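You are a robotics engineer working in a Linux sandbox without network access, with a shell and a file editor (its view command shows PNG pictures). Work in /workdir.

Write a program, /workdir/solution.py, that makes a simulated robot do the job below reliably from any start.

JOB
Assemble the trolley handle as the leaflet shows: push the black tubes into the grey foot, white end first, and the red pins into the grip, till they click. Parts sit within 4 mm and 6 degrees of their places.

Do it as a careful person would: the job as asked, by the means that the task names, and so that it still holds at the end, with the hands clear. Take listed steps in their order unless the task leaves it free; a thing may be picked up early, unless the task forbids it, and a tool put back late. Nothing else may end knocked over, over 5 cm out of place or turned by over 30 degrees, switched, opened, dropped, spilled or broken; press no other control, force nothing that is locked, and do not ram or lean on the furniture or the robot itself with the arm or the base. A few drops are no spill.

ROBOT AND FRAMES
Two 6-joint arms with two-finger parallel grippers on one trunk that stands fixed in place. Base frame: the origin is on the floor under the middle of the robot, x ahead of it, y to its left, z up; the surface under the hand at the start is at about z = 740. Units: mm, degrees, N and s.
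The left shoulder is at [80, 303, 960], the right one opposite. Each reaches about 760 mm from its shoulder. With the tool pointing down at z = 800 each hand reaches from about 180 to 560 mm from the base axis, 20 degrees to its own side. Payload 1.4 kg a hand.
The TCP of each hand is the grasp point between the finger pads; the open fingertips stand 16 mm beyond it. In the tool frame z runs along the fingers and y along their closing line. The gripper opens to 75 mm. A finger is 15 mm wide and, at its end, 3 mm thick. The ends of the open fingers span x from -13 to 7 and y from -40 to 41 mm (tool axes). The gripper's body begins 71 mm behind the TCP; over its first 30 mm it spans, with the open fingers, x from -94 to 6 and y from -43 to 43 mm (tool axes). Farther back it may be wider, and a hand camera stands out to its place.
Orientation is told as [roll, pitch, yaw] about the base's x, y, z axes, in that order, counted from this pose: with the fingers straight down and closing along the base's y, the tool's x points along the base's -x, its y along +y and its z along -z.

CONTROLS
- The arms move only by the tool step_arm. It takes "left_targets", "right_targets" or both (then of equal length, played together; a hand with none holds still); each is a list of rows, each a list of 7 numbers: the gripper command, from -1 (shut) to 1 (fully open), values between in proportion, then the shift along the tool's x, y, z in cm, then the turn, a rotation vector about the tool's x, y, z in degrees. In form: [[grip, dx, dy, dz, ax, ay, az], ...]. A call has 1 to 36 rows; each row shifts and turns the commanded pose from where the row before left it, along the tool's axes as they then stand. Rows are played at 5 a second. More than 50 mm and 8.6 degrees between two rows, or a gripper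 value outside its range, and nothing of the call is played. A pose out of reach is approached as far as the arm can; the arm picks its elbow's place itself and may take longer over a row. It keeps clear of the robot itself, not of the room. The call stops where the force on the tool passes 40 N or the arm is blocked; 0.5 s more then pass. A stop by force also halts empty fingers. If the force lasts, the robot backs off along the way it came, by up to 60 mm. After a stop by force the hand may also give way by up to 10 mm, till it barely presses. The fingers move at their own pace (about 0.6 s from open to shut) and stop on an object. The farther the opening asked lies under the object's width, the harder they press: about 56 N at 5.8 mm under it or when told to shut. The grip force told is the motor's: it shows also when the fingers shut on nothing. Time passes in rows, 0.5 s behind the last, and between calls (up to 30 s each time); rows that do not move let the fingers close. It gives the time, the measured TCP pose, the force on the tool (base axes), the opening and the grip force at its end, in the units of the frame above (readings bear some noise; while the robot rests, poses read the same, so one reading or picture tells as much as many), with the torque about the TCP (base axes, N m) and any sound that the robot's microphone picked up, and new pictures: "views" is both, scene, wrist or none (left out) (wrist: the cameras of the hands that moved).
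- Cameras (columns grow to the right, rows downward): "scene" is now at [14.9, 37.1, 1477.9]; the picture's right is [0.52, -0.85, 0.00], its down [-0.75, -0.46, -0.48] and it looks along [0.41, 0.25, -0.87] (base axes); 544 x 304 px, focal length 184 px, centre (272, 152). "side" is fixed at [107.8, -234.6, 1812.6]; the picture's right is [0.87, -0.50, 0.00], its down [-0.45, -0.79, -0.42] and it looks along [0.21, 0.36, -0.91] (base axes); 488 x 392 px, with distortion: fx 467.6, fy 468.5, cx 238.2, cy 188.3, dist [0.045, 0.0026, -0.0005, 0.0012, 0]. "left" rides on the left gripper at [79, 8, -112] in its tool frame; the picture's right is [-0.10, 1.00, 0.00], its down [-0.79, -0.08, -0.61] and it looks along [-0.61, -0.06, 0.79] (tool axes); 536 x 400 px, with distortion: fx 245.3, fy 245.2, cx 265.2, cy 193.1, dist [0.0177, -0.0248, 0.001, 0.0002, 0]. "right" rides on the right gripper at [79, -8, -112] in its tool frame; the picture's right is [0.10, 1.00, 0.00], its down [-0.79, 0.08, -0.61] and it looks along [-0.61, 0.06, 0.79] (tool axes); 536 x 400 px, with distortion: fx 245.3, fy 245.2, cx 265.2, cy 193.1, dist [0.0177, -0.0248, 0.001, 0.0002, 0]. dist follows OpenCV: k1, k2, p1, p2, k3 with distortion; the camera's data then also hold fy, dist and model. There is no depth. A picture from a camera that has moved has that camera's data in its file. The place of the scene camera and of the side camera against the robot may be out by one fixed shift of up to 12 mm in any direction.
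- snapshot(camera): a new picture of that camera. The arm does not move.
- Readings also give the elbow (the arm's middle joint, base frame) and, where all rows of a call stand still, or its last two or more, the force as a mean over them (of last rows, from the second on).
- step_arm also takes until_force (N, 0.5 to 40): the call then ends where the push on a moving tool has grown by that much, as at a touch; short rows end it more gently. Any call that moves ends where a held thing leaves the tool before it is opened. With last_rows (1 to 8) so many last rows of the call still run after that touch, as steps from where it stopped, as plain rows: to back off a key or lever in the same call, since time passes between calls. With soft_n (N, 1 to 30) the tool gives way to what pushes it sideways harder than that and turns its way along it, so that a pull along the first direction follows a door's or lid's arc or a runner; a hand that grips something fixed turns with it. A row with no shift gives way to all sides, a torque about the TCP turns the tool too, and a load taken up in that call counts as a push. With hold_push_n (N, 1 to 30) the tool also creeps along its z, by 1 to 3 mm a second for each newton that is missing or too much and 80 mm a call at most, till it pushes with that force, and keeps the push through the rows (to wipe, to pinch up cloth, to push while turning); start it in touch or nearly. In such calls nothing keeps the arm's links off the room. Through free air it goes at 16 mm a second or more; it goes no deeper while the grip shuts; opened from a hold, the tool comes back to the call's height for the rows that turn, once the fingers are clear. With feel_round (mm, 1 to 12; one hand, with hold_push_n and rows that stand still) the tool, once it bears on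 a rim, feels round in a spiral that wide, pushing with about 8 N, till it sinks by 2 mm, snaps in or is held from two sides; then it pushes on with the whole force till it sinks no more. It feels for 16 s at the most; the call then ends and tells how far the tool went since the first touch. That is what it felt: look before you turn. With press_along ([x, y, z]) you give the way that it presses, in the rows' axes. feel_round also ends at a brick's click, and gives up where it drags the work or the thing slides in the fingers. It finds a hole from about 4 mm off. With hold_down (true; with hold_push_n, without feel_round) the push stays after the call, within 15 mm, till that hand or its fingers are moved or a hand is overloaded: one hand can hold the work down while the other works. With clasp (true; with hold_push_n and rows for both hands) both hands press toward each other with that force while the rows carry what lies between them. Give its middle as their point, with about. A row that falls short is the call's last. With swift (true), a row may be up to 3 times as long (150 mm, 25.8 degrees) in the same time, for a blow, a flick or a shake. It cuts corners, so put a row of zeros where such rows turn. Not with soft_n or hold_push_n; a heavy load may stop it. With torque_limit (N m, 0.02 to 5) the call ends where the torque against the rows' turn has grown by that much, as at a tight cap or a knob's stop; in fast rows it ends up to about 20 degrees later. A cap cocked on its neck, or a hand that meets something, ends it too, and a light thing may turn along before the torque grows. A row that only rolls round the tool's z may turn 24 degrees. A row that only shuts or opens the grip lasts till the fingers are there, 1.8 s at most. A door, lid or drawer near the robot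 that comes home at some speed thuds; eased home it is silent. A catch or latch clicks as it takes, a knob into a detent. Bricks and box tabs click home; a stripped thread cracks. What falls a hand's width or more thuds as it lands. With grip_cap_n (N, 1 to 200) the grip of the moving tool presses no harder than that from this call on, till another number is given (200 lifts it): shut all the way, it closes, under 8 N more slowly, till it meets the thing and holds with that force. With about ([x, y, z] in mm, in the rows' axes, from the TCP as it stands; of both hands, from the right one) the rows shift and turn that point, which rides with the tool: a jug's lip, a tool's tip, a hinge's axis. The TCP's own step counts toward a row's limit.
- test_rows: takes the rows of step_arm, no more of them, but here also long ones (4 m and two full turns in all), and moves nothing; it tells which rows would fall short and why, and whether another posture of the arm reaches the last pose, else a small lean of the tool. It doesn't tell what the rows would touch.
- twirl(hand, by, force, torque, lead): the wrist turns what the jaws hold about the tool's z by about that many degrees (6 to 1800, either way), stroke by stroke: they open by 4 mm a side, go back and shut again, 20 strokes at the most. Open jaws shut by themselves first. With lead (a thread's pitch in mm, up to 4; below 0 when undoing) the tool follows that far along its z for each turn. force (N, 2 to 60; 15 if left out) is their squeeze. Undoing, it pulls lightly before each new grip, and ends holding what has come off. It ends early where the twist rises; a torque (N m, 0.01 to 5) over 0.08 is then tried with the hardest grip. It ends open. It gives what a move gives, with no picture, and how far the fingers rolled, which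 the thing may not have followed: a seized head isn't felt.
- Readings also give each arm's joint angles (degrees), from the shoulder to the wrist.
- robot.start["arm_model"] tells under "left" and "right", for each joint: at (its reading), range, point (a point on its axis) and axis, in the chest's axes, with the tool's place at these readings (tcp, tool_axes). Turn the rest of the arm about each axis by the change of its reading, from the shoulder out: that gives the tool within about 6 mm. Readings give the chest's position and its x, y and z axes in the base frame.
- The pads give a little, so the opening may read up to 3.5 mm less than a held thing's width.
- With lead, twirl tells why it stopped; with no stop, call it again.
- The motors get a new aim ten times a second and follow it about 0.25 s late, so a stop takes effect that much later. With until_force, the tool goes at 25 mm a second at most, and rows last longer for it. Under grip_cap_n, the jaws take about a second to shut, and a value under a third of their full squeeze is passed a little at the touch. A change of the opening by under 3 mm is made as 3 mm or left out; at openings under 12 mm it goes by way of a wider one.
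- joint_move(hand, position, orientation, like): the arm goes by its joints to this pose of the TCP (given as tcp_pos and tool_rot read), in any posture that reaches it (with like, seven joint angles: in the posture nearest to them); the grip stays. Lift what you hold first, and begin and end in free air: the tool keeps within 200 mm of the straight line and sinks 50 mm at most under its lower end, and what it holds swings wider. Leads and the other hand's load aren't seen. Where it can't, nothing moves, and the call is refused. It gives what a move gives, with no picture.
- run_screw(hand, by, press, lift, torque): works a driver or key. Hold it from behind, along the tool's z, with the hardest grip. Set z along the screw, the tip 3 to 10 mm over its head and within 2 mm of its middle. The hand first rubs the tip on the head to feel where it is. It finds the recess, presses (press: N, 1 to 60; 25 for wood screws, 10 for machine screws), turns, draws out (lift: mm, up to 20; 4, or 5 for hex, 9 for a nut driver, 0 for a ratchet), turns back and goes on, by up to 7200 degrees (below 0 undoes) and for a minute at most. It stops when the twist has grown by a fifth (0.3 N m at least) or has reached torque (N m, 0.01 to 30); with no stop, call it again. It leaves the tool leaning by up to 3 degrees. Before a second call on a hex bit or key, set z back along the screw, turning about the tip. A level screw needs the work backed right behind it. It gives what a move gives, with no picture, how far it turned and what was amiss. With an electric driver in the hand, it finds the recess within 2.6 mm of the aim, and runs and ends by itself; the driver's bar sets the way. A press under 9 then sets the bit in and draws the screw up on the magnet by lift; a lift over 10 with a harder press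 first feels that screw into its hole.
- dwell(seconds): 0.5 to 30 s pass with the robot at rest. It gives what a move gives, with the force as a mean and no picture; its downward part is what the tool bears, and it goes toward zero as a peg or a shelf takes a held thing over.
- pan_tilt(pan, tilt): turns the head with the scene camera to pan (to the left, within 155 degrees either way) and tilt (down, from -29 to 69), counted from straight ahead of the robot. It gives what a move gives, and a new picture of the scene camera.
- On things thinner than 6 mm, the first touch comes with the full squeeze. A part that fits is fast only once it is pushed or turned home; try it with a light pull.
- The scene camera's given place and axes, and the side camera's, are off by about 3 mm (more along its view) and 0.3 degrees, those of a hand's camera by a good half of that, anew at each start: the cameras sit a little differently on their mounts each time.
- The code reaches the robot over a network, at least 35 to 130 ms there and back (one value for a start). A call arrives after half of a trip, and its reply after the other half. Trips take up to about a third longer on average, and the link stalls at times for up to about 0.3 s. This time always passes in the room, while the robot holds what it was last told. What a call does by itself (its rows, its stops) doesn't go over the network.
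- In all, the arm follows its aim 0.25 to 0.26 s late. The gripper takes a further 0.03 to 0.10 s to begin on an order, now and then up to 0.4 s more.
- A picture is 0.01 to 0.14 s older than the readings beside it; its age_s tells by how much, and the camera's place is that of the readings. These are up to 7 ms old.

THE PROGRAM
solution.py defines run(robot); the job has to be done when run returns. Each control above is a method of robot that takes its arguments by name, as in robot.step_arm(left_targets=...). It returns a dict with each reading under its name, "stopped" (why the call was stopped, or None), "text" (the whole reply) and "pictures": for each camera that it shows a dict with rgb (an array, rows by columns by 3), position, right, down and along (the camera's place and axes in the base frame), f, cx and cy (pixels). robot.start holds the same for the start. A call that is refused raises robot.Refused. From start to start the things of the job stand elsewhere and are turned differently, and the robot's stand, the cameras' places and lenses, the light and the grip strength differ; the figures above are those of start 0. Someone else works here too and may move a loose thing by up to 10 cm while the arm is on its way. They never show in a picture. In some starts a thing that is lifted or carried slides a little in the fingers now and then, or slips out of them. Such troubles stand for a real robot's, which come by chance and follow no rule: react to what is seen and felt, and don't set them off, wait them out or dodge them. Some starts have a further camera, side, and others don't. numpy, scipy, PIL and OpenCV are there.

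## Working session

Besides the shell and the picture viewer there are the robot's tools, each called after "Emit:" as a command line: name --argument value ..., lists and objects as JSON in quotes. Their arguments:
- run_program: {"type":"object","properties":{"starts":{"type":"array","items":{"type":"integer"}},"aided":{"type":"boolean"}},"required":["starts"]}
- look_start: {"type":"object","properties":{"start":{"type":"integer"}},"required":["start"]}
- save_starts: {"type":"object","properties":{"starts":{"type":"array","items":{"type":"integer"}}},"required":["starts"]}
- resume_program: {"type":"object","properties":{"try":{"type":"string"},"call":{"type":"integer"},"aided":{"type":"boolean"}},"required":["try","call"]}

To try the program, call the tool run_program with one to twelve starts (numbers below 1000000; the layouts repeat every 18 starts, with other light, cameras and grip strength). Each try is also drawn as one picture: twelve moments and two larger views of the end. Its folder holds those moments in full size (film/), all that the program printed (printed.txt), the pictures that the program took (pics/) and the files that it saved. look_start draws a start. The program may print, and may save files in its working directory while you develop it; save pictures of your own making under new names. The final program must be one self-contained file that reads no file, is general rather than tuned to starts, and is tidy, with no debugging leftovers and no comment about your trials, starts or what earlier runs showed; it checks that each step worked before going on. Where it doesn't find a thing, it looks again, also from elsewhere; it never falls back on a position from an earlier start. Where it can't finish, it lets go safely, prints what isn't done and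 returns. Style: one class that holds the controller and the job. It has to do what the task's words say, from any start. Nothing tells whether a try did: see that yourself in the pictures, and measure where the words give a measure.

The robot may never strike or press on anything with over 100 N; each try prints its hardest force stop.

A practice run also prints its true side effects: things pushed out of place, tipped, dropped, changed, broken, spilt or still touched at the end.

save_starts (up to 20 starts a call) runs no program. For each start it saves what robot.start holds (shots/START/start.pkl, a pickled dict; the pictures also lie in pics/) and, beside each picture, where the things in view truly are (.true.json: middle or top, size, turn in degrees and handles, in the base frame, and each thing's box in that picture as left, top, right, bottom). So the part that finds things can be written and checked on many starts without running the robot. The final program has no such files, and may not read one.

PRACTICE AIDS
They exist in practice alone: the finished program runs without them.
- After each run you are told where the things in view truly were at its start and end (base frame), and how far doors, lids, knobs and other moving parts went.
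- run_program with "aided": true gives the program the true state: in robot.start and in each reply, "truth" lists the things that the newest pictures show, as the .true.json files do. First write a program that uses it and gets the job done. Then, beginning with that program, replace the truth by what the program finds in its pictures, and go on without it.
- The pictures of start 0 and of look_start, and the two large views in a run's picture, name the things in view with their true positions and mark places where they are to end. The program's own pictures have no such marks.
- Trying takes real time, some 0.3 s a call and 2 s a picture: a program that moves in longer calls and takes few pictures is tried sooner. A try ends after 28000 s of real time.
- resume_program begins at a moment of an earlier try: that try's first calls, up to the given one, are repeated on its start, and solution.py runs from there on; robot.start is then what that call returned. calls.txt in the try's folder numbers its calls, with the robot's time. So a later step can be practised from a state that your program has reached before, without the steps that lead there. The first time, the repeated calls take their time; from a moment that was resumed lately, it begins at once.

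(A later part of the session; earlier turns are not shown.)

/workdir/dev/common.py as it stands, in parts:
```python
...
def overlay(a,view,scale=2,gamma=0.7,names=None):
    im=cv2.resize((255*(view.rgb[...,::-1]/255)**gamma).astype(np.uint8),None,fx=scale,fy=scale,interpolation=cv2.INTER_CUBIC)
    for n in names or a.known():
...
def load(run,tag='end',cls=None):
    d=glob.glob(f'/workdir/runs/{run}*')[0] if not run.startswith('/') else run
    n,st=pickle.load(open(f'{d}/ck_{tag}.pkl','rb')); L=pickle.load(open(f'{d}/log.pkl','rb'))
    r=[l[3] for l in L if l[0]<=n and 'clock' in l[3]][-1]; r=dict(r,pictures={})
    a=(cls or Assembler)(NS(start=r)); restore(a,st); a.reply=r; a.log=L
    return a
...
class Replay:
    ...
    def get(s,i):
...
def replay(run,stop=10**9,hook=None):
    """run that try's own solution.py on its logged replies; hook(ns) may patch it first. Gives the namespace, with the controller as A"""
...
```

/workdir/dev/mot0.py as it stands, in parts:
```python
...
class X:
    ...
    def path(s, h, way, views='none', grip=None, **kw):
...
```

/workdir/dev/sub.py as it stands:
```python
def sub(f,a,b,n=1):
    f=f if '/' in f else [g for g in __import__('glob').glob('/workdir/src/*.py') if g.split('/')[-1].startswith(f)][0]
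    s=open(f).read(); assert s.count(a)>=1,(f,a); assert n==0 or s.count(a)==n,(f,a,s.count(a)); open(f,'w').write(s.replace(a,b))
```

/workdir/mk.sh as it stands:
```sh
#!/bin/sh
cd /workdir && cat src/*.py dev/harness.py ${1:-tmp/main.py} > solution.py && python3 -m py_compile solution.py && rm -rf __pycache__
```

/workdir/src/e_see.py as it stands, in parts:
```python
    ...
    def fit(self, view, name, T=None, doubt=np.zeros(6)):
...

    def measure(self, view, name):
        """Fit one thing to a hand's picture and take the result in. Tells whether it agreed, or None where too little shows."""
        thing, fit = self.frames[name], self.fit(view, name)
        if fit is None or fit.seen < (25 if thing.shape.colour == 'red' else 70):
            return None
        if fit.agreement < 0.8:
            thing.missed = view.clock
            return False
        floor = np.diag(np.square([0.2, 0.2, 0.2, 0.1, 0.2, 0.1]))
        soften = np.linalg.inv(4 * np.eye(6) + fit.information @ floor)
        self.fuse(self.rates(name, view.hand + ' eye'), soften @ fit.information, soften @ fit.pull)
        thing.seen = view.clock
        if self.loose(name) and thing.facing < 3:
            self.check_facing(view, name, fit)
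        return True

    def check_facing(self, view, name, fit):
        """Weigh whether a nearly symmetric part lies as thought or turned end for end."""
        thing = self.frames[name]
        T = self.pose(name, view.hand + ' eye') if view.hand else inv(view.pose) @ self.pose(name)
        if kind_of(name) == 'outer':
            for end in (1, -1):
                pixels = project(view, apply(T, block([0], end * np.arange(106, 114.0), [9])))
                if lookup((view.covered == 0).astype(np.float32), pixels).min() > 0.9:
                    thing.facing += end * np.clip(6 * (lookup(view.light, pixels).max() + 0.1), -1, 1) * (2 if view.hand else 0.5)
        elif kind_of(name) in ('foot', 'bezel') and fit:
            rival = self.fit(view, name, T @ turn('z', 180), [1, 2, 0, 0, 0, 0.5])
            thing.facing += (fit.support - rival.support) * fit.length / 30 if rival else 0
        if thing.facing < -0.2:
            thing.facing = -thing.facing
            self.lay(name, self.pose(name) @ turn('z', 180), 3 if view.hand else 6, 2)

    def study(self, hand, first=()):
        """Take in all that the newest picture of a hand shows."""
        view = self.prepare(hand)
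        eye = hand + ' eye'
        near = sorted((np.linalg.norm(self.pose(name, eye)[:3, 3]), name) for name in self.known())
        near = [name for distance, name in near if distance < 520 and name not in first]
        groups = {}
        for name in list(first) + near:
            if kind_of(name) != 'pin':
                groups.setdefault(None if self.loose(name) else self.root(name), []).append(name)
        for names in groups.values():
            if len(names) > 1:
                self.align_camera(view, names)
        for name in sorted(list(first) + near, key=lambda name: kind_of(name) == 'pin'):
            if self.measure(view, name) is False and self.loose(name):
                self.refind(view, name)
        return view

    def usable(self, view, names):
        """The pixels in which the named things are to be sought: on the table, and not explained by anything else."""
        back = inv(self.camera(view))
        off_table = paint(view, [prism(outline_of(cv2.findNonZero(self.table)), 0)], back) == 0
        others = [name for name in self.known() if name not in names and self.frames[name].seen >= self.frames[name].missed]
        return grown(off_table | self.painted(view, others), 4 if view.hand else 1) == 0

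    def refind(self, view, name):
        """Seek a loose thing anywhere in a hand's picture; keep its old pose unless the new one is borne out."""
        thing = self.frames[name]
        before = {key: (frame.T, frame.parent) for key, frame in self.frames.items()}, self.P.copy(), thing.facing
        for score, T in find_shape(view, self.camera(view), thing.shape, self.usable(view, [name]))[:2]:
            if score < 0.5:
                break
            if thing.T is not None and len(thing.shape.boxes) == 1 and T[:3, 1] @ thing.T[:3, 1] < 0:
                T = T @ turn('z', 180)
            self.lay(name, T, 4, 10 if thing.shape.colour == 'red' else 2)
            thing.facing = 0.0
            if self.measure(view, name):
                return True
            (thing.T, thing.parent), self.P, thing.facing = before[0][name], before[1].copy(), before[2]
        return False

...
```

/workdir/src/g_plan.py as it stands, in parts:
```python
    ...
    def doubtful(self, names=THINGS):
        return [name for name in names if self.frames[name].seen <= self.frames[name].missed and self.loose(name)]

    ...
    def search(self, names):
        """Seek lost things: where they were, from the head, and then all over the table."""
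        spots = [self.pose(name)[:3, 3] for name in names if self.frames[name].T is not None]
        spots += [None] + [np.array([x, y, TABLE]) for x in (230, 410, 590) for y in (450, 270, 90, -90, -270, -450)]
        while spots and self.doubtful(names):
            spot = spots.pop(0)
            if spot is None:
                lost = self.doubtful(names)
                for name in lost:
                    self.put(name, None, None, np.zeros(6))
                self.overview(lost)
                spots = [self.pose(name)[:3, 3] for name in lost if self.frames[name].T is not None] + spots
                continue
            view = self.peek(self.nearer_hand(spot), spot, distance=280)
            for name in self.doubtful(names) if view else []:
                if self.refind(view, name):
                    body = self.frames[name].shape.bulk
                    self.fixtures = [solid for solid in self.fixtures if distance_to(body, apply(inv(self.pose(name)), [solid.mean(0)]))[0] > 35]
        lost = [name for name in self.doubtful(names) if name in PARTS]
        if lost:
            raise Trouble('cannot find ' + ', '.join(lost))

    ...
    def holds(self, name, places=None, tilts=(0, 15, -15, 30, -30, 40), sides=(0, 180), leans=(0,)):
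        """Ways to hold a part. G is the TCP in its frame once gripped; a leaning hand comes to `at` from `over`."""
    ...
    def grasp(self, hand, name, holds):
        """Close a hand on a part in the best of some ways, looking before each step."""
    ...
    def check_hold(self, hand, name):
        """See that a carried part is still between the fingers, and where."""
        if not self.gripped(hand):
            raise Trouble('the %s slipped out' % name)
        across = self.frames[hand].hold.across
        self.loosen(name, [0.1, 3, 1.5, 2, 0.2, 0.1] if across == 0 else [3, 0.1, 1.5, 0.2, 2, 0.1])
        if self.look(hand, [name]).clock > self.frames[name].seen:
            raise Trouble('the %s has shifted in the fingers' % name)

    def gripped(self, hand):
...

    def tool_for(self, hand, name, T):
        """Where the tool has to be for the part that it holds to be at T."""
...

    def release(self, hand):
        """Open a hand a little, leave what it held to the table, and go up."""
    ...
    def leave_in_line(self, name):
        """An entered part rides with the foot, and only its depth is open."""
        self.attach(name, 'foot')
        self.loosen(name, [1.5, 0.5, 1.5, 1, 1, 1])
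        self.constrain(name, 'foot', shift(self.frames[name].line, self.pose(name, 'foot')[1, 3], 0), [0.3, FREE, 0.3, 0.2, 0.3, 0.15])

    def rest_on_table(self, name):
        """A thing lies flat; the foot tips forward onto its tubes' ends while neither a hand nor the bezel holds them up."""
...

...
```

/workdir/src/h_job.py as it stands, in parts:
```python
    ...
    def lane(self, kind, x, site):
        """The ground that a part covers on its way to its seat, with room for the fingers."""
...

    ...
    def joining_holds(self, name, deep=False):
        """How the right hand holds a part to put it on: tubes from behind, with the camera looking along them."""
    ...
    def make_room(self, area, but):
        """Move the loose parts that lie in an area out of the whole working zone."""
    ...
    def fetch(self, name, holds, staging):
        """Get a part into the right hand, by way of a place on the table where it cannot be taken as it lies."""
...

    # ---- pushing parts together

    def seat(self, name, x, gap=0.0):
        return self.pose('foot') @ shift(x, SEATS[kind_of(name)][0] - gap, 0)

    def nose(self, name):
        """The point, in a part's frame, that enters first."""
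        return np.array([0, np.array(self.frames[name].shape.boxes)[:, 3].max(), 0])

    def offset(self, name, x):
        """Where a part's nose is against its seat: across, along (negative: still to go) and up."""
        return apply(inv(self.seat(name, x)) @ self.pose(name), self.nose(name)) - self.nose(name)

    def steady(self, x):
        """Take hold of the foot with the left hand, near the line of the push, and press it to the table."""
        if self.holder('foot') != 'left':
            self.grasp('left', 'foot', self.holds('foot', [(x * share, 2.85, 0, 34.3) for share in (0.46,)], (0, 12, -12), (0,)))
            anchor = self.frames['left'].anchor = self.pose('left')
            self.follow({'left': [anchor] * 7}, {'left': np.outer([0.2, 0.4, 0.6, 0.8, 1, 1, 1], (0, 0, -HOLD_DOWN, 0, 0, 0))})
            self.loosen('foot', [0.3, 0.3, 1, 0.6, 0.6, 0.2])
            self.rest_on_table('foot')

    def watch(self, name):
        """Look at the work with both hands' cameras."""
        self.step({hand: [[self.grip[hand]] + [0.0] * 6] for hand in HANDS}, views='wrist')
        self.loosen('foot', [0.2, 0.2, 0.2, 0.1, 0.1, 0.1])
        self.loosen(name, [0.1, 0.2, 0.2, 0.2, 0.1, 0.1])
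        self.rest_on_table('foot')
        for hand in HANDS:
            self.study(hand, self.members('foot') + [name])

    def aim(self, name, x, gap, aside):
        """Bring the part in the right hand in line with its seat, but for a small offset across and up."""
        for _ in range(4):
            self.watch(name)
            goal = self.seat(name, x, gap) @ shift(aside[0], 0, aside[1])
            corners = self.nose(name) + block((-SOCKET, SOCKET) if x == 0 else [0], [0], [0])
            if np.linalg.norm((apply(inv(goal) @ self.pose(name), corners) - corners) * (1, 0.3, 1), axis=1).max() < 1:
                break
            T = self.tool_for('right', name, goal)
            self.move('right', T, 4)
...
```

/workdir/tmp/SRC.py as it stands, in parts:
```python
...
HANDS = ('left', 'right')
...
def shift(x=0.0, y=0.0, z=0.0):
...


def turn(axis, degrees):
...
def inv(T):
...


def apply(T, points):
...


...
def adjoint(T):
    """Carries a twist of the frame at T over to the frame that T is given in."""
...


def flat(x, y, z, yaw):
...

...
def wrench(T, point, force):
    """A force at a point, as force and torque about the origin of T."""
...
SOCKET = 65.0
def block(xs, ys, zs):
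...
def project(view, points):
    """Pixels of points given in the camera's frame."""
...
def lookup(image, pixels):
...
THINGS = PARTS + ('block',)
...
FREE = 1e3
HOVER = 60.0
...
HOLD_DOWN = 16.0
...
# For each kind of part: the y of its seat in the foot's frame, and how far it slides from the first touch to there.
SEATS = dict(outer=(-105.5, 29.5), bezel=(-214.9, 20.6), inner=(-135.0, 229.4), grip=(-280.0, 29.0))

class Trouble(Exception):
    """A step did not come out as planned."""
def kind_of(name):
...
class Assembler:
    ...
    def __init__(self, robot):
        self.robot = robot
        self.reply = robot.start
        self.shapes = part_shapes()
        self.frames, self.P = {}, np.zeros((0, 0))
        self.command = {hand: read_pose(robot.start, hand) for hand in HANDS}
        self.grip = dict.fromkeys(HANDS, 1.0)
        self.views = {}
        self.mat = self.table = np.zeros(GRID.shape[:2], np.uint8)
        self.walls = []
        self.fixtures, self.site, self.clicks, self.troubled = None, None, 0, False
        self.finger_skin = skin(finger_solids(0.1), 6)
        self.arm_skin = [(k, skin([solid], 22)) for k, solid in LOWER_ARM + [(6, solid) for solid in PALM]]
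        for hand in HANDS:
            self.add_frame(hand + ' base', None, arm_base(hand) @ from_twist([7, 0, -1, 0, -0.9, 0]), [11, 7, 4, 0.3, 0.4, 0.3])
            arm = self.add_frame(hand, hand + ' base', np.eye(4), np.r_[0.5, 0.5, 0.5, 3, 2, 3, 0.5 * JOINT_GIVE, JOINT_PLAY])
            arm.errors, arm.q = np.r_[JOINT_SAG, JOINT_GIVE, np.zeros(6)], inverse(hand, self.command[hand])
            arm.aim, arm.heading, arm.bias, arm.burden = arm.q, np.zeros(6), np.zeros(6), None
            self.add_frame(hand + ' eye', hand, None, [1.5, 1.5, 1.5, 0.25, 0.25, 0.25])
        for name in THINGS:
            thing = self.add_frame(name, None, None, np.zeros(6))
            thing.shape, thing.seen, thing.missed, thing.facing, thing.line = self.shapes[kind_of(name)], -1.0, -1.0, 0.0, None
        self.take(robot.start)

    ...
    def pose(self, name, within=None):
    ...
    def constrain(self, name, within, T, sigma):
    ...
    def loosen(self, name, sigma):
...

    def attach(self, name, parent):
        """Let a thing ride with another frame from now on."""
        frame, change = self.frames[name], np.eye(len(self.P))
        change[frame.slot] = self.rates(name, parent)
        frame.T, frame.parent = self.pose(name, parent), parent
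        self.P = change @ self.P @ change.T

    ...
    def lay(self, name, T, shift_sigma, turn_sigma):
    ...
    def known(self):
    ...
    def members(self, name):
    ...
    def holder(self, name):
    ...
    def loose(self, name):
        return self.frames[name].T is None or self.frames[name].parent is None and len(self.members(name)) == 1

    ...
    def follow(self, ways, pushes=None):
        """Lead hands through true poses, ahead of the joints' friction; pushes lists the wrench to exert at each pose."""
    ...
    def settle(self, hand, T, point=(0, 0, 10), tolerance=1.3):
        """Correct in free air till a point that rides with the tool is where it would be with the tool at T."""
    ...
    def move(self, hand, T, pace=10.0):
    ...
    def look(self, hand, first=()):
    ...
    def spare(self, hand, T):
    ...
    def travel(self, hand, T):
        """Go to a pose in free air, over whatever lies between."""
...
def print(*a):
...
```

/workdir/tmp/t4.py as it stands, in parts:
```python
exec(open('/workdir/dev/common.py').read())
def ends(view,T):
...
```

```bash
cd /workdir && cat > tmp/ed.py <<'E'
import sys; sys.path.insert(0,'/workdir/dev')
from sub import sub
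sub('d_','''SEATS = dict(outer=(-105.5, 29.5), bezel=(-214.9, 20.6), inner=(-135.0, 229.4), grip=(-280.0, 29.0))''',
'''SEATS = dict(outer=(-105.5, 29.5), bezel=(-214.9, 20.6), inner=(-135.0, 229.4), grip=(-280.0, 29.0), pin=(-255.5, 21.5))''')
sub('d_','''thing.shape, thing.seen, thing.missed, thing.facing, thing.line = self.shapes[kind_of(name)], -1.0, -1.0, 0.0, None''',
'''thing.shape, thing.seen, thing.missed, thing.facing = self.shapes[kind_of(name)], -1.0, -1.0, 0.0
            thing.line, thing.spin, thing.home = None, 0.0, False''')
sub('d_','''    def attach(self, name, parent):''','''    def slacken(self, name, slide, pivot):
        """Allow for a held part's sliding and pivoting between the pads."""
        slot, J = self.frames[name].slot, adjoint(inv(self.frames[name].T) @ shift(0, 0, 10))
        self.P[np.ix_(slot, slot)] += J @ np.diag(np.square([slide, 0.1, slide, 0.1, pivot, 0.1])) @ J.T

    def attach(self, name, parent):''')
sub('d_','''if self.frames[name].T is not None]

    def root''','''if self.frames[self.root(name)].T is not None]

    def root''')
sub('d_','''        return self.frames[name].T is None or self.frames[name].parent is None and len(self.members(name)) == 1''',
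'''        return self.frames[name].parent is None and all(self.frames[other].parent != name for other in THINGS)''')
sub('e_','''        if self.loose(name) and thing.facing < 3:
            self.check_facing(view, name, fit)
        return True
''','''        if thing.parent is None:
            self.check_facing(view, name, fit)
        return True
''')
s=open('/workdir/src/e_see.py').read()
i=s.index("        if kind_of(name) == 'outer':\n            for end"); j=s.index("    def study")
s=s[:i]+'''        if kind_of(name) == 'outer':
            for end in (1, -1):
                pixels = project(view, apply(T, block([0], end * np.arange(96, 128.0), [8.5])))
                shown = lookup((view.covered == 0).astype(np.float32), pixels) > 0.9
                white = (shown & (lookup(view.light, pixels) > 0.12) & (lookup(view.warmth, pixels) > 0.5)).any()
                thing.facing += end * (1.5 if white else -0.8 * shown.all()) * (2 if view.hand else 1)
        elif not self.loose(name):
            thing.facing = 2 * self.pose(name)[:3, 1] @ self.site[:3, 1]
        elif kind_of(name) in ('foot', 'bezel') and fit and fit.length > 350 and thing.facing < 6:
            rival = self.fit(view, name, T @ turn('z', 180), [1, 2, 0, 0, 0, 0.5])
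            thing.facing += (fit.support - rival.support) * fit.length / 30 if rival else 0
        if thing.facing < -1:
            self.lay(name, self.pose(name) @ turn('z', 180), 6, 2)
            thing.facing = -thing.facing
        thing.facing = min(thing.facing, 6)

'''+s[j:]
open('/workdir/src/e_see.py','w').write(s)
sub('e_','''            if self.measure(view, name) is False and self.loose(name):''','''            if self.measure(view, name) is False and self.frames[name].parent is None:''')
sub('e_','''        others = [name for name in self.known() if name not in names and self.frames[name].seen >= self.frames[name].missed]''',
'''        others = [name for name in self.known() if self.root(name) not in names and self.frames[name].seen >= self.frames[name].missed]''')
sub('e_','''"""Seek a loose thing anywhere''','''"""Seek a thing anywhere''')
sub('e_','''        before = {key: (frame.T, frame.parent) for key, frame in self.frames.items()}, self.P.copy(), thing.facing
''','''        before = thing.T, self.P.copy(), thing.facing
''')
sub('e_','''            (thing.T, thing.parent), self.P, thing.facing = before[0][name], before[1].copy(), before[2]''','''            thing.T, self.P, thing.facing = before[0], before[1].copy(), before[2]''')
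sub('g_','''        return [name for name in names if self.frames[name].seen <= self.frames[name].missed and self.loose(name)]''',
'''        return [name for name in names if self.frames[name].seen <= self.frames[name].missed and self.frames[name].parent is None]''')
sub('g_','''        if not self.gripped(hand):
            raise Trouble('the %s slipped out' % name)
        across = self.frames[hand].hold.across
        self.loosen(name, [0.1, 3, 1.5, 2, 0.2, 0.1] if across == 0 else [3, 0.1, 1.5, 0.2, 2, 0.1])
        if self.look(hand, [name]).clock > self.frames[name].seen:
            raise Trouble('the %s has shifted in the fingers' % name)
''','''        for slack in (2.5, 7):
            if not self.gripped(hand):
                raise Trouble('the %s slipped out' % name)
            self.slacken(name, slack, slack)
            if self.look(hand, [name]).clock == self.frames[name].seen:
                return
        raise Trouble('the %s has shifted in the fingers' % name)
''')
sub('g_','''        self.attach(name, 'foot')
        self.loosen(name, [1.5, 0.5, 1.5, 1, 1, 1])
        self.constrain(name, 'foot', shift(self.frames[name].line, self.pose(name, 'foot')[1, 3], 0), [0.3, FREE, 0.3, 0.2, 0.3, 0.15])
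''','''        thing = self.frames[name]
        self.attach(name, 'foot')
        self.loosen(name, [1.5, 0.5, 1.5, 1, 1, 1])
        self.constrain(name, 'foot', self.pose('foot', 'foot') @ inv(self.pose('foot')) @ self.seat(name, thing.line), [0.3, FREE, 0.3, 0.2, 0.3, 0.15])
'''.replace("self.pose('foot', 'foot') @ ",""))
s=open('/workdir/src/h_job.py').read()
i=s.index("    # ---- pushing parts together")
s=s[:i]+'''    # ---- pushing parts together

    def seat(self, name, x, gap=0.0):
        """Where a part is to end on the line at x, or a gap short of that."""
        if kind_of(name) == 'pin':
            return self.pose('grip') @ flat(x, 24.5, 7 + gap, self.frames[name].spin) @ turn('x', -90)
        return self.pose('foot') @ shift(x, SEATS[kind_of(name)][0] - gap, 0)

    def nose(self, name):
        """The point, in a part's frame, that enters first."""
        return np.array([0, np.array(self.frames[name].shape.boxes)[:, 3].max(), 0])

    def offset(self, name, x):
        """Where a part's nose is against its seat: across, how far it has still to go, and up."""
        return (apply(inv(self.seat(name, x)) @ self.pose(name), self.nose(name)) - self.nose(name)) * (1, -1, 1)

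    def steady(self, x):
        """Take hold of the foot with the left hand, near the line of the push, and press it to the table."""
        if self.holder('foot') != 'left':
            self.grasp('left', 'foot', self.holds('foot', [(x * share, 2.85, 0, 34.3) for share in (0.46,)], (0, 12, -12), (0,)))
            anchor = self.frames['left'].anchor = self.pose('left')
            self.follow({'left': [anchor] * 7}, {'left': np.outer([0.2, 0.4, 0.6, 0.8, 1, 1, 1], (0, 0, -HOLD_DOWN, 0, 0, 0))})
            self.loosen('foot', [0.3, 0.3, 1, 0.6, 0.6, 0.2])
            self.rest_on_table('foot')

    def watch(self, name):
        """Look at the work with both hands' cameras."""
        if not self.gripped('right'):
            raise Trouble('the %s slipped out' % name)
        self.step({hand: [[self.grip[hand]] + [0.0] * 6] for hand in HANDS}, views='wrist')
        self.loosen('foot', [0.2, 0.2, 0.2, 0.1, 0.1, 0.1])
        self.rest_on_table('foot')
        for slack in (0.4, 3, 7):
            self.slacken(name, slack, slack)
            for hand in reversed(HANDS):
                self.study(hand, self.members('foot') + [name])
            if self.frames[name].seen > self.frames[name].missed:
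                break

    def aim(self, name, x, gap, aside):
        """Bring the part in the right hand in line with its seat, but for a small offset across and up."""
        for _ in range(4):
            self.watch(name)
            goal = self.seat(name, x, gap) @ shift(aside[0], 0, aside[1])
            corners = self.nose(name) + block((-SOCKET, SOCKET) if x == 0 else [0], [0], [0])
            if np.linalg.norm((apply(inv(goal) @ self.pose(name), corners) - corners) * (1, 0.3, 1), axis=1).max() < 0.9:
                break
            T = self.tool_for('right', name, goal)
            self.move('right', T, 4)
            self.settle('right', T, apply(self.pose(name, 'right'), self.nose(name)), 0.8)

    def shove(self, name, x, gap, force, aside=(0, 0)):
        """Lead the part along its line to a gap from its seat, while both hands press against each other and ease off again."""
        line, start = self.seat(name, x) @ shift(aside[0], 0, aside[1]), self.offset(name, x)[1]
        point, way = apply(line, self.nose(name)), line[:3, 1]
        rise = np.linspace(0, 1, int(np.clip(max(abs(start - gap) / 3, force / 3), 4, 22)) + 1)[1:]
        forces = force * np.r_[rise, 1, 1, 1, np.linspace(1, 0, 2 + int(force / 4))[1:]]
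        ways = {'right': [self.tool_for('right', name, line @ shift(0, -np.interp(k + 1, (0, len(rise)), (start, gap)), 0)) for k in range(len(forces))]}
        pushes = {'right': [wrench(T, point, force * way) for T, force in zip(ways['right'], forces)]}
        if self.holder('foot') == 'left':
            anchor = self.frames['left'].anchor
            ways['left'] = [anchor] * len(forces)
            pushes['left'] = [wrench(anchor, point, -0.6 * force * way) - (0, 0, HOLD_DOWN + 0.4 * force, 0, 0, 0) for force in forces]
        self.follow(ways, pushes)
        self.slacken(name, 0.7, 1.2)

    def engage(self, name, x):
        """Find the mouth with the part's nose and enter it. A level part is aimed high, since the soft wrist dips it at a touch."""
        depth, high = SEATS[kind_of(name)][1], dict(outer=1.5, pin=0).get(kind_of(name), 0.8)
        for across, up in ((0, 0), (0, 0), (0, 1.5), (1.5, 0), (-1.5, 0), (0, -1.5), (1.5, 1.5), (-1.5, 1.5), (1.5, -1.5), (-1.5, -1.5)):
            self.aim(name, x, depth + 4, (across, up + high))
            for way_in, force in ((3, 0), (8, 0.3), (14, 0.8)):
                self.shove(name, x, depth - way_in, force, (across, (up + high) * (force == 0)))
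                if self.offset(name, x)[1] > depth - way_in + 5.5:
                    break
            self.watch(name)
            offset = self.offset(name, x)
            if offset[1] < depth - 8 and np.abs(offset[::2]).max() < 3:
                self.frames[name].line, self.frames['right'].burden = x, None
                return
            self.shove(name, x, depth + 6, 0)
        raise Trouble('the %s does not find its way in' % name)

    def slide(self, name, x, goal):
        """Push an entered part on to within a gap of its seat, no harder than it takes."""
        force = 1.5
        while force < 20:
            gap = self.offset(name, x)[1]
            if gap < goal + 3.5:
                return
            step = min(gap - goal, 45)
            self.shove(name, x, gap - step, force)
            if gap - self.offset(name, x)[1] < step / 2:
                force += 3
                self.watch(name)
        raise Trouble('the %s sticks' % name)

    def push_home(self, name, x):
        """Press harder each time, till a black tube snaps in or another part goes no farther."""
        clicks, latches = self.clicks, kind_of(name) == 'outer'
        for force in (20, 25, 29, 33, 36) if latches else (8, 13, 18, 24):
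            self.shove(name, x, 0, force)
            self.watch(name)
            if self.clicks > clicks if latches else self.offset(name, x)[1] < 1.5:
                return
        raise Trouble('the %s does not go home' % name)

    def join(self, name, x):
        """Put a tube, the bezel or the grip in its place."""
        thing, (y, depth) = self.frames[name], SEATS[kind_of(name)]
        if thing.line is None:
            way = self.pose('foot') @ np.array([shift(x, y - depth - 20, HOVER), shift(x, y - depth + 30, 0)])
            self.make_room(self.lane(kind_of(name), x, self.pose('foot')), [name])
            self.fetch(name, [hold for hold in self.joining_holds(name) if self.spare('right', way @ hold.G).min() > 5], self.seat(name, x, depth + 30))
            self.travel('right', self.tool_for('right', name, shift(0, 0, 25) @ self.seat(name, x, depth + (55 if kind_of(name) == 'outer' else 20))))
            self.check_hold('right', name)
            self.steady(x)
            self.move('right', self.tool_for('right', name, shift(0, 0, 4) @ self.seat(name, x, depth + 15)))
            self.engage(name, x)
            if kind_of(name) == 'inner':
                self.slide(name, x, self.frames['right'].hold.G[1, 3] + y - SEATS['bezel'][0] + 60)
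                self.release('right')
        if self.holder(name) != 'right':
            self.steady(x)
            self.grasp('right', name, self.joining_holds(name, True))
        self.slide(name, x, 0)
        self.push_home(name, x)
        thing.home = True
        self.release('right')
        self.release('left')
'''
open('/workdir/src/h_job.py','w').write(s)
E
python3 tmp/ed.py && grep -n "hold.across\|across=" src/*.py; grep -n "def leave_in_line" -A7 src/g_plan.py; ./mk.sh && echo ok
```

```text
src/g_plan.py:79:                    found.append(NS(G=G, at=askew @ G, over=askew @ shift(0, 0, HOVER) @ G, width=width, across=int(yaw == 0),
src/g_plan.py:145:        sigma[[hold.across, 4 - hold.across, 5]] = 0.3, 0.5, 0.3
188:    def leave_in_line(self, name):
189-        """An entered part rides with the foot, and only its depth is open."""
190-        thing = self.frames[name]
191-        self.attach(name, 'foot')
192-        self.loosen(name, [1.5, 0.5, 1.5, 1, 1, 1])
193-        self.constrain(name, 'foot', inv(self.pose('foot')) @ self.seat(name, thing.line), [0.3, FREE, 0.3, 0.2, 0.3, 0.15])
194-
195-    def rest_on_table(self, name):
ok
```

```bash
cd /workdir && python3 - <<'E'
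import sys; sys.path.insert(0,'/workdir/dev')
from sub import sub
sub('g_','''        thing = self.frames[name]
        self.attach(name, 'foot')
        self.loosen(name, [1.5, 0.5, 1.5, 1, 1, 1])
        self.constrain(name, 'foot', inv(self.pose('foot')) @ self.seat(name, thing.line), [0.3, FREE, 0.3, 0.2, 0.3, 0.15])''',
'''        x = self.frames[name].line
        self.attach(name, 'foot')
        self.loosen(name, [1.5, 0.5, 1.5, 1, 1, 1])
        self.constrain(name, 'foot', inv(self.pose('foot')) @ self.seat(name, x, self.offset(name, x)[1]), [0.3, FREE, 0.3, 0.2, 0.3, 0.15])''')
E
./mk.sh
```

```text
(no output)
```

Emit:
run_program --starts '[3,5,2,4]' --aided true

```text
start 3: the program ran to its end; ended at 888 s after 618 calls; force stops 0; side effects: th foot is still touched; picture: runs/024_start3/film.png
truly, at the start (base frame, mm): handle foot middle [507.0, 272.0, 753.0], turned 3.0 degrees; guide bezel middle [515.0, 407.0, 753.0], turned -31.0 degrees; inner tube middle [300.0, -167.0, 747.0], turned 6.0 degrees; inner tube middle [480.0, -142.0, 747.0], turned -14.0 degrees; hand grip middle [687.0, -431.0, 753.0], turned 56.0 degrees; outer tube middle [280.0, 231.0, 749.0], turned -6.0 degrees; outer tube middle [344.0, 164.0, 749.0], turned -2.0 degrees; lock pin middle [481.0, -322.0, 748.0], turned -113.0 degrees; lock pin middle [613.0, -303.0, 748.0], turned 116.0 degrees; pin block middle [328.0, -365.0, 750.0], turned -90.0 degrees
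truly, at the end (base frame, mm): handle foot middle [495.0, 248.0, 753.0], turned -4.0 degrees; guide bezel middle [515.0, 407.0, 753.0], turned -31.0 degrees; inner tube middle [300.0, -167.0, 747.0], turned 6.0 degrees; inner tube middle [331.0, 148.0, 747.0], turned -5.0 degrees; hand grip middle [687.0, -431.0, 753.0], turned 56.0 degrees; outer tube middle [549.0, 131.0, 751.0], turned -6.0 degrees; outer tube middle [423.0, 145.0, 751.0], turned -4.0 degrees; lock pin middle [481.0, -322.0, 748.0], turned -113.0 degrees; lock pin middle [613.0, -303.0, 748.0], turned 116.0 degrees; pin block middle [328.0, -365.0, 750.0], turned -90.0 degrees; leaflet middle [786.0, 107.0, 873.0], turned -83.0 degrees
Trouble: the jaws did not close on the foot
Trouble: the jaws did not close on the foot
Trouble: the jaws did not close on the foot
Trouble: stopped in row 7 (right hand): the arm was blocked; the commanded pose is now the measured one
Trouble: the jaws did not close on the foot
Trouble: the jaws did not close on the foot
EXC Trouble('the jaws did not close on the foot') drive:1703 > body:1735 > attempt:1634 > join:1620 > steady:1516 > grasp:1283

start 5: the program ran to its end; ended at 656 s after 445 calls; force stops 0; side effects: th foot is still touched; picture: runs/024_start5/film.png
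truly, at the start (base frame, mm): handle foot middle [463.0, 338.0, 753.0], turned 18.0 degrees; guide bezel middle [390.0, 504.0, 753.0], turned 17.0 degrees; inner tube middle [242.0, -12.0, 747.0], turned 9.0 degrees; inner tube middle [359.0, -69.0, 747.0], turned 10.0 degrees; hand grip middle [443.0, -338.0, 753.0], turned 66.0 degrees; outer tube middle [242.0, 363.0, 749.0], turned 5.0 degrees; outer tube middle [324.0, 217.0, 749.0], turned -2.0 degrees; lock pin middle [476.0, -121.0, 748.0], turned 160.0 degrees; lock pin middle [377.0, 107.0, 748.0], turned -169.0 degrees; pin block middle [278.0, -265.0, 750.0], turned -90.0 degrees
truly, at the end (base frame, mm): handle foot middle [384.0, 320.0, 753.0], turned 1.0 degrees; guide bezel middle [390.0, 504.0, 753.0], turned 17.0 degrees; inner tube middle [242.0, -12.0, 747.0], turned 9.0 degrees; inner tube middle [551.0, -186.0, 747.0], turned 10.0 degrees; hand grip middle [443.0, -338.0, 753.0], turned 66.0 degrees; outer tube middle [321.0, 212.0, 751.0], turned 1.0 degrees; outer tube middle [451.0, 214.0, 751.0], turned 1.0 degrees; lock pin middle [476.0, -121.0, 748.0], turned 160.0 degrees; lock pin middle [377.0, 107.0, 748.0], turned -169.0 degrees; pin block middle [278.0, -265.0, 750.0], turned -90.0 degrees; leaflet middle [726.0, 74.0, 873.0], turned -100.0 degrees
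Trouble: the jaws did not close on the foot
Trouble: the jaws did not close on the foot
Trouble: the jaws did not close on the foot
Trouble: the outer 2 sticks
Trouble: the jaws did not close on the foot
Trouble: the jaws did not close on the foot
EXC Trouble('the jaws did not close on the foot') drive:1703 > body:1735 > attempt:1634 > join:1620 > steady:1516 > grasp:1283

start 2: the program ran to its end; ended at 500 s after 329 calls; force stops 0; side effects: th foot is still touched; picture: runs/024_start2/film.png
truly, at the start (base frame, mm): handle foot middle [543.0, 220.0, 753.0], turned 22.0 degrees; guide bezel middle [651.0, 332.0, 753.0], turned 16.0 degrees; inner tube middle [343.0, -202.0, 747.0], turned 4.0 degrees; inner tube middle [511.0, -90.0, 747.0], turned -2.0 degrees; hand grip middle [594.0, -425.0, 753.0], turned 122.0 degrees; outer tube middle [320.0, 194.0, 749.0], turned -2.0 degrees; outer tube middle [409.0, 244.0, 749.0], turned 2.0 degrees; lock pin middle [571.0, -194.0, 748.0], turned -114.0 degrees; lock pin middle [452.0, -325.0, 748.0], turned 159.0 degrees; pin block middle [378.0, -415.0, 750.0], turned -90.0 degrees
truly, at the end (base frame, mm): handle foot middle [457.0, 235.0, 753.0], turned -4.0 degrees; guide bezel middle [651.0, 332.0, 753.0], turned 16.0 degrees; inner tube middle [343.0, -202.0, 747.0], turned 4.0 degrees; inner tube middle [594.0, 3.0, 747.0], turned -5.0 degrees; hand grip middle [594.0, -425.0, 753.0], turned 122.0 degrees; outer tube middle [384.0, 134.0, 751.0], turned -4.0 degrees; outer tube middle [513.0, 124.0, 751.0], turned -4.0 degrees; lock pin middle [571.0, -194.0, 748.0], turned -114.0 degrees; lock pin middle [452.0, -325.0, 748.0], turned 159.0 degrees; pin block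 middle [378.0, -415.0, 750.0], turned -90.0 degrees; leaflet middle [817.0, 43.0, 873.0], turned -103.0 degrees
Trouble: the foot has moved
Trouble: the foot has moved
Trouble: stopped in row 8 (right hand): the arm was blocked; the commanded pose is now the measured one
Trouble: the foot has moved
Trouble: the jaws did not close on the foot
Trouble: the jaws did not close on the foot
EXC Trouble('the jaws did not close on the foot') drive:1703 > body:1735 > attempt:1634 > join:1620 > steady:1516 > grasp:1283

start 4: the program ran to its end; ended at 767 s after 530 calls; force stops 0; side effects: th foot is still touched; th outer1 is still touched; picture: runs/024_start4/film.png
truly, at the start (base frame, mm): handle foot middle [569.0, 263.0, 753.0], turned 0.0 degrees; guide bezel middle [467.0, 373.0, 753.0], turned 35.0 degrees; inner tube middle [311.0, -28.0, 747.0], turned 2.0 degrees; inner tube middle [474.0, -84.0, 747.0], turned -3.0 degrees; hand grip middle [586.0, -345.0, 753.0], turned -2.0 degrees; outer tube middle [323.0, 251.0, 749.0], turned 6.0 degrees; outer tube middle [405.0, 179.0, 749.0], turned -8.0 degrees; lock pin middle [451.0, -367.0, 748.0], turned -13.0 degrees; lock pin middle [599.0, -72.0, 748.0], turned -10.0 degrees; pin block middle [378.0, -315.0, 750.0], turned -90.0 degrees
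truly, at the end (base frame, mm): handle foot middle [442.0, 270.0, 753.0], turned 1.0 degrees; guide bezel middle [566.0, 398.0, 753.0], turned 0.0 degrees; inner tube middle [311.0, -28.0, 747.0], turned 2.0 degrees; inner tube middle [472.0, -436.0, 747.0], turned -30.0 degrees; hand grip middle [586.0, -345.0, 753.0], turned -2.0 degrees; outer tube middle [380.0, 161.0, 751.0], turned 1.0 degrees; outer tube middle [509.0, 80.0, 779.0], turned 0.0 degrees; lock pin middle [451.0, -367.0, 748.0], turned -13.0 degrees; lock pin middle [599.0, -72.0, 748.0], turned -10.0 degrees; leaflet middle [786.0, 188.0, 873.0], turned -87.0 degrees; pin block middle [378.0, -315.0, 750.0], turned -90.0 degrees
Trouble: the outer 1 is not where it was
Trouble: the jaws did not close on the foot
Trouble: the foot has moved
Trouble: the foot has moved
Trouble: the jaws did not close on the foot
Trouble: the foot has moved
Trouble: the jaws did not close on the foot
EXC Trouble('the jaws did not close on the foot') drive:1703 > body:1735 > attempt:1634 > join:1613 > steady:1516 > grasp:1283
```

```bash
cd /workdir; for s in 5; do sed -n '/CK foot/,$p' runs/024_start$s/notes.txt | cut -c1-175 | sed 's/ sd \[.*//' | head -120; done
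```

```text
CK foot call 118 t 143.3
[118 143s] join outer 1 -65.0
[118 143s] shift_part right inner 1
[120 147s] grasp right inner 1
[136 172s] release right
[140 178s] fetch outer 1
[141 178s] grasp right outer 1
[156 201s] grasp left foot
[165 215s] engage outer 1 -65.0
     true [ -63.8 -154.1    3. ] yaw -5.0 -5.0 z [747.0, 766.0] [740.0, 766.0] est [ -64.5 -154.1    3.4]
     true [ -64.1 -139.1    1. ] yaw -5.0 -5.0 z [744.0, 763.0] [740.0, 766.0] est [ -65.1 -139.5    0.8]
shove 26 0 [171] off [-0.3 26.3  1.1] rot [-0.1  0.1 -0.1] FR [0.3, -1.7, -1.0] FL [-0.5, 1.8, 18.6] w 35.3 25.5
shove 22 0.3 [172] off [ 0.1 22.1 -0.5] rot [-0.1 -0.  -0.1] FR [-0.9, -1.4, 0.8] FL [-2.2, 0.0, 16.8] w 35.3 25.5
shove 16 0.8 [173] off [ 2.3 16.   0.2] rot [-0.1 -0.  -0.2] FR [-1.2, -1.0, 0.5] FL [0.5, 1.2, 18.9] w 35.3 25.5
     true [ -64.8 -120.1    0. ] yaw -5.0 -5.0 z [744.0, 762.0] [740.0, 766.0] est [ -65.  -113.2    0.1]
[174 229s] slide outer 1 -65.0 0
shove 0 1.5 [175] off [-0.3 -0.6 -0. ] rot [0. 0. 0.] FR [0.1, -0.5, -0.3] FL [-2.3, 1.7, 14.7] w 35.3 25.5
[175 234s] push_home outer 1 -65.0
shove 0 20 [176] off [ 2.3 -4.6  5. ] rot [ 1.1 -0.5 -0.2] FR [0.7, 1.4, 0.3] FL [-1.6, 0.8, 15.5] w 35.3 25.5 heard: snap
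     true [ -63.9 -107.     1. ] yaw -5.0 -5.0 z [744.0, 764.0] [740.0, 766.0] est [-65.2 -93.9   0.9]
[177 238s] release right
[180 246s] release left
CK outer1 call 183 t 250.2
[183 250s] join outer 2 65.0
[183 250s] fetch outer 2
[183 250s] shift_part left outer 2
[185 258s] grasp left outer 2
[200 280s] release left
[206 291s] grasp right outer 2
[219 310s] grasp left foot
PRINT Trouble: the jaws did not close on the foot
[229 324s] recover
[235 332s] release right
[239 337s] release left
[242 342s] search
[254 361s] join outer 2 65.0
[254 361s] fetch outer 2
[254 361s] grasp right outer 2
[268 381s] grasp left foot
PRINT Trouble: the jaws did not close on the foot
[275 392s] recover
[280 398s] release right
[284 404s] release left
[287 408s] search
[293 418s] join outer 2 65.0
[293 418s] fetch outer 2
[293 418s] grasp right outer 2
[306 437s] grasp left foot
PRINT Trouble: the jaws did not close on the foot
[315 450s] recover
[321 458s] release right
[325 463s] release left
[328 468s] search
[340 487s] join outer 2 65.0
[340 487s] fetch outer 2
[340 487s] grasp right outer 2
[354 508s] grasp left foot
[363 523s] engage outer 2 65.0
     true [  62.3 -149.9    5. ] yaw -3.0 -2.0 z [748.0, 768.0] [740.0, 766.0] est [  62.9 -151.5    5.5]
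     true [  63.8 -136.9    2. ] yaw -2.0 -2.0 z [745.0, 764.0] [740.0, 766.0] est [  65.2 -141.1    0.8]
     true [  63.7 -133.9    3. ] yaw -2.0 -2.0 z [746.0, 766.0] [740.0, 766.0] est [  65.6 -138.1    2.3]
     true [  61.7 -134.9    1. ] yaw -3.0 -2.0 z [742.0, 765.0] [740.0, 766.0] est [  64.1 -139.4   -0.7]
shove 26 0 [388] off [-1.9 29.9  1.4] rot [-0.4  0.2 -0.1] FR [-1.7, -2.5, -0.9] FL [0.1, 0.3, 17.1] w 35.3 25.5
shove 22 0.3 [389] off [-0.5 23.3  1.3] rot [-0.4 -0.3 -0.1] FR [-0.7, -0.3, -1.9] FL [-1.8, 1.0, 16.6] w 35.3 25.5
shove 16 0.8 [390] off [ 0.4 15.2  3. ] rot [ 0.2 -0.2 -0.2] FR [1.1, 1.6, -0.9] FL [-0.8, -0.4, 17.6] w 35.3 25.5
     true [  63.2 -117.9    2. ] yaw -3.0 -2.0 z [744.0, 767.0] [740.0, 766.0] est [  65.8 -121.2    0.4]
[391 560s] slide outer 2 65.0 0
shove 0 1.5 [392] off [ 0.9  6.5 -1.8] rot [-1.   0.1 -0.2] FR [-1.0, -3.2, 0.2] FL [-1.8, -0.8, 15.8] w 35.3 25.5
shove 0 1.5 [393] off [ 0.9  5.9 -2.6] rot [-0.8  0.5 -0.4] FR [-0.4, -2.5, 1.7] FL [-2.6, 0.4, 15.8] w 35.3 25.5
     true [  63.8 -108.8    2. ] yaw -3.0 -2.0 z [744.0, 766.0] [740.0, 766.0] est [  65.4 -110.3    0.1]
shove 0 4.5 [395] off [ 1.1  5.5 -2. ] rot [-0.8  0.5 -0.4] FR [-0.3, -1.8, 0.6] FL [-3.5, 0.3, 18.7] w 35.3 25.5
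     true [  63.8 -108.8    2. ] yaw -3.0 -2.0 z [744.0, 766.0] [740.0, 766.0] est [  65.9 -111.3    0. ]
shove 0 7.5 [397] off [ 1.7  5.8 -3.1] rot [-1.   0.1 -0.4] FR [-3.6, -5.0, 0.8] FL [-1.2, 0.4, 19.8] w 35.3 25.5
     true [  64.8 -107.8    2. ] yaw -3.0 -2.0 z [744.0, 765.0] [740.0, 766.0] est [  66.4 -112.5   -0.3]
shove 0 10.5 [399] off [ 2.9  6.4 -2. ] rot [-0.8  0.2 -0.6] FR [0.1, -1.3, 1.0] FL [-2.3, 0.7, 16.8] w 35.3 25.5
     true [  63.8 -107.8    1. ] yaw -2.0 -2.0 z [744.0, 765.0] [740.0, 766.0] est [  66.5 -114.2   -0.7]
shove 0 13.5 [401] off [ 2.6  8.5 -3.1] rot [-1.2  0.3 -0.8] FR [-1.7, -2.2, 1.6] FL [-0.7, 3.0, 17.3] w 35.3 25.5
     true [  63.9 -107.9    2. ] yaw -2.0 -1.0 z [744.0, 766.0] [740.0, 766.0] est [  66.1 -116.8   -0.2]
shove 0 16.5 [403] off [ 3.2 10.2 -4.3] rot [-0.8  0.4 -0.1] FR [3.2, -0.8, 2.1] FL [-1.6, 1.5, 15.2] w 35.3 25.5 heard: snap
     true [  64.9 -106.9    0. ] yaw -1.0 -1.0 z [744.0, 762.0] [740.0, 766.0] est [  67.  -109.2   -1.4]
shove 0 19.5 [405] off [ 2.2  3.3 -1.3] rot [-0.2  0.7  0.2] FR [-4.5, -3.9, -0.4] FL [-0.4, 2.3, 16.1] w 35.3 25.5
     true [  64.9 -106.9    0. ] yaw -1.0 -1.0 z [744.0, 762.0] [740.0, 766.0] est [  67.6 -111.3   -1.6]
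PRINT Trouble: the outer 2 sticks
[406 598s] recover
[406 598s] release right
[409 605s] release left
[412 610s] search
[418 620s] join outer 2 65.0
[418 620s] grasp left foot
PRINT Trouble: the jaws did not close on the foot
[429 634s] recover
[429 634s] release left
[432 638s] search
[438 646s] join outer 2 65.0
[438 646s] grasp left foot
PRINT Trouble: the jaws did not close on the foot
PRINT EXC Trouble('the jaws did not close on the foot') drive:1703 > body:1735 > attempt:1634 > join:1620 > steady:1516 > grasp:1283
cpu 69
CK end call 445 t 655.9
```

```bash
cd /workdir && cat > tmp/rv.py <<'E'
exec(open('/workdir/dev/common.py').read())
# usage: rv.py run from to [names]: replays, prints each fit from..to, draws the last views
run,lo,hi=sys.argv[1],int(sys.argv[2]),int(sys.argv[3]); only=sys.argv[4].split(',') if len(sys.argv)>4 else None
def hook(ns):
    A=ns['Assembler']; m=A.measure; ft=A.fit; last={}
    def fit(a,*k,**kw):
        r=ft(a,*k,**kw); last.setdefault('f',r); return r
    def g(a,view,name):
        last.clear(); b=a.pose(name,'foot') if 'foot' in a.known() else np.eye(4); r=m(a,view,name); f=last.get('f')
        if ns['R'].n>=lo and f and (not only or kind_of(name) in only): print(ns['R'].n,view.hand,name,r,'tw',f.twist,'seen %.0f len %.0f agr %.2f sup %.2f'%(f.seen,f.length,f.agreement,f.support),'rel',a.pose(name,'foot')[:3,3])
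        return r
    A.measure=g; A.fit=fit; ns['print']=lambda *a:None
ns=replay(run,hi,hook); a=ns['A']
cv2.imwrite('/workdir/tmp/v.png',np.hstack([overlay(a,a.views[h],1.5) for h in HANDS if a.views[h].clock>=max(a.views[k].clock for k in HANDS)]))
E
time python3 tmp/rv.py 024_start5 170 174 foot,outer
```

```text
170 right foot True tw [-0.3  0.2  0.3  0.  -0.   0.1] seen 173 len 462 agr 0.87 sup 0.33 rel [0. 0. 0.]
170 right outer 1 True tw [ 0.2  0.1  0.3  0.2  0.2 -0.1] seen 129 len 501 agr 0.82 sup 0.62 rel [ -64.7 -139.3    1.2]
170 right outer 2 True tw [-0.3  0.4  0.3  0.1  0.   0.1] seen 335 len 534 agr 0.95 sup 0.86 rel [ 174.6 -119.8   -4. ]
170 left foot True tw [ 0.1  0.3 -0.2 -0.   0.2  0.1] seen 310 len 1480 agr 0.86 sup 0.60 rel [0. 0. 0.]
170 left outer 1 True tw [-0.1  0.  -0.3 -0.1 -0.2  0.1] seen 758 len 1233 agr 0.87 sup 0.89 rel [ -65.1 -139.5    0.8]
170 left outer 2 True tw [-0.3 -0.5 -0.3 -0.   0.1 -0.1] seen 134 len 197 agr 0.97 sup 0.96 rel [ 174.3 -120.4   -3.9]
174 right foot True tw [ 0.7 -0.4 -0.2 -0.  -0.  -0.1] seen 200 len 530 agr 0.88 sup 0.31 rel [0. 0. 0.]
174 right outer 1 False tw [-0.3  0.1 -0.7 -0.3  0.2  0.1] seen 121 len 499 agr 0.70 sup 0.53 rel [ -64.3 -120.8    0.3]
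174 right outer 2 True tw [ 0.1 -0.4 -0.1 -0.   0.  -0.1] seen 315 len 479 agr 0.94 sup 0.89 rel [ 174.3 -120.4   -3.8]
174 left foot True tw [ 0.   0.2 -0.1 -0.   0.1  0.1] seen 310 len 1476 agr 0.82 sup 0.58 rel [0. 0. 0.]
174 left outer 1 True tw [-0.2  0.9 -0.4  0.4 -0.3  0.3] seen 801 len 1180 agr 0.84 sup 0.83 rel [ -64.9 -120.6   -0. ]
174 left outer 2 True tw [-0.3 -0.2 -0.4  0.   0.1 -0. ] seen 134 len 197 agr 0.97 sup 0.96 rel [ 174.1 -120.7   -3.7]
174 right foot True tw [-0.  -0.2 -0.1 -0.   0.   0. ] seen 201 len 532 agr 0.89 sup 0.31 rel [0. 0. 0.]
174 right outer 1 False tw [-0.2  0.1 -0.6 -0.3  0.2 -0. ] seen 121 len 498 agr 0.70 sup 0.54 rel [ -64.9 -120.6    0. ]
174 right outer 2 True tw [-0.  -0.1 -0.   0.   0.  -0. ] seen 320 len 480 agr 0.94 sup 0.89 rel [ 174.1 -120.7   -3.7]
174 left foot True tw [ 0.   0.1 -0.1 -0.   0.1  0. ] seen 308 len 1481 agr 0.82 sup 0.57 rel [0. 0. 0.]
174 left outer 1 True tw [ 0.1  4.6 -0.1  0.3 -0.2  0.2] seen 802 len 1181 agr 0.84 sup 0.83 rel [ -64.9 -119.1   -0. ]
174 left outer 2 True tw [-0.2 -0.2 -0.3  0.   0.1 -0. ] seen 134 len 197 agr 0.97 sup 0.96 rel [ 174.1 -120.8   -3.7]
174 right foot True tw [-0.  -0.1 -0.1 -0.   0.   0. ] seen 201 len 532 agr 0.89 sup 0.31 rel [0. 0. 0.]
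174 right outer 1 False tw [-0.2 -1.4 -0.6 -0.4  0.2 -0. ] seen 121 len 496 agr 0.70 sup 0.54 rel [ -64.9 -119.1    0. ]
174 right outer 2 True tw [-0.  -0.1  0.   0.   0.  -0. ] seen 320 len 480 agr 0.94 sup 0.89 rel [ 174.1 -120.8   -3.7]
174 left foot True tw [ 0.   0.  -0.1 -0.   0.1  0. ] seen 308 len 1480 agr 0.82 sup 0.57 rel [0. 0. 0.]
174 left outer 1 True tw [-0.1  9.7  0.   0.3 -0.2  0.1] seen 802 len 1191 agr 0.87 sup 0.88 rel [ -65.  -113.3    0.1]
174 left outer 2 True tw [-0.1 -0.1 -0.2  0.   0.  -0. ] seen 134 len 197 agr 0.97 sup 0.96 rel [ 174.  -120.9   -3.6]
real	0m20.991s
user	0m20.761s
sys	0m0.529s
```

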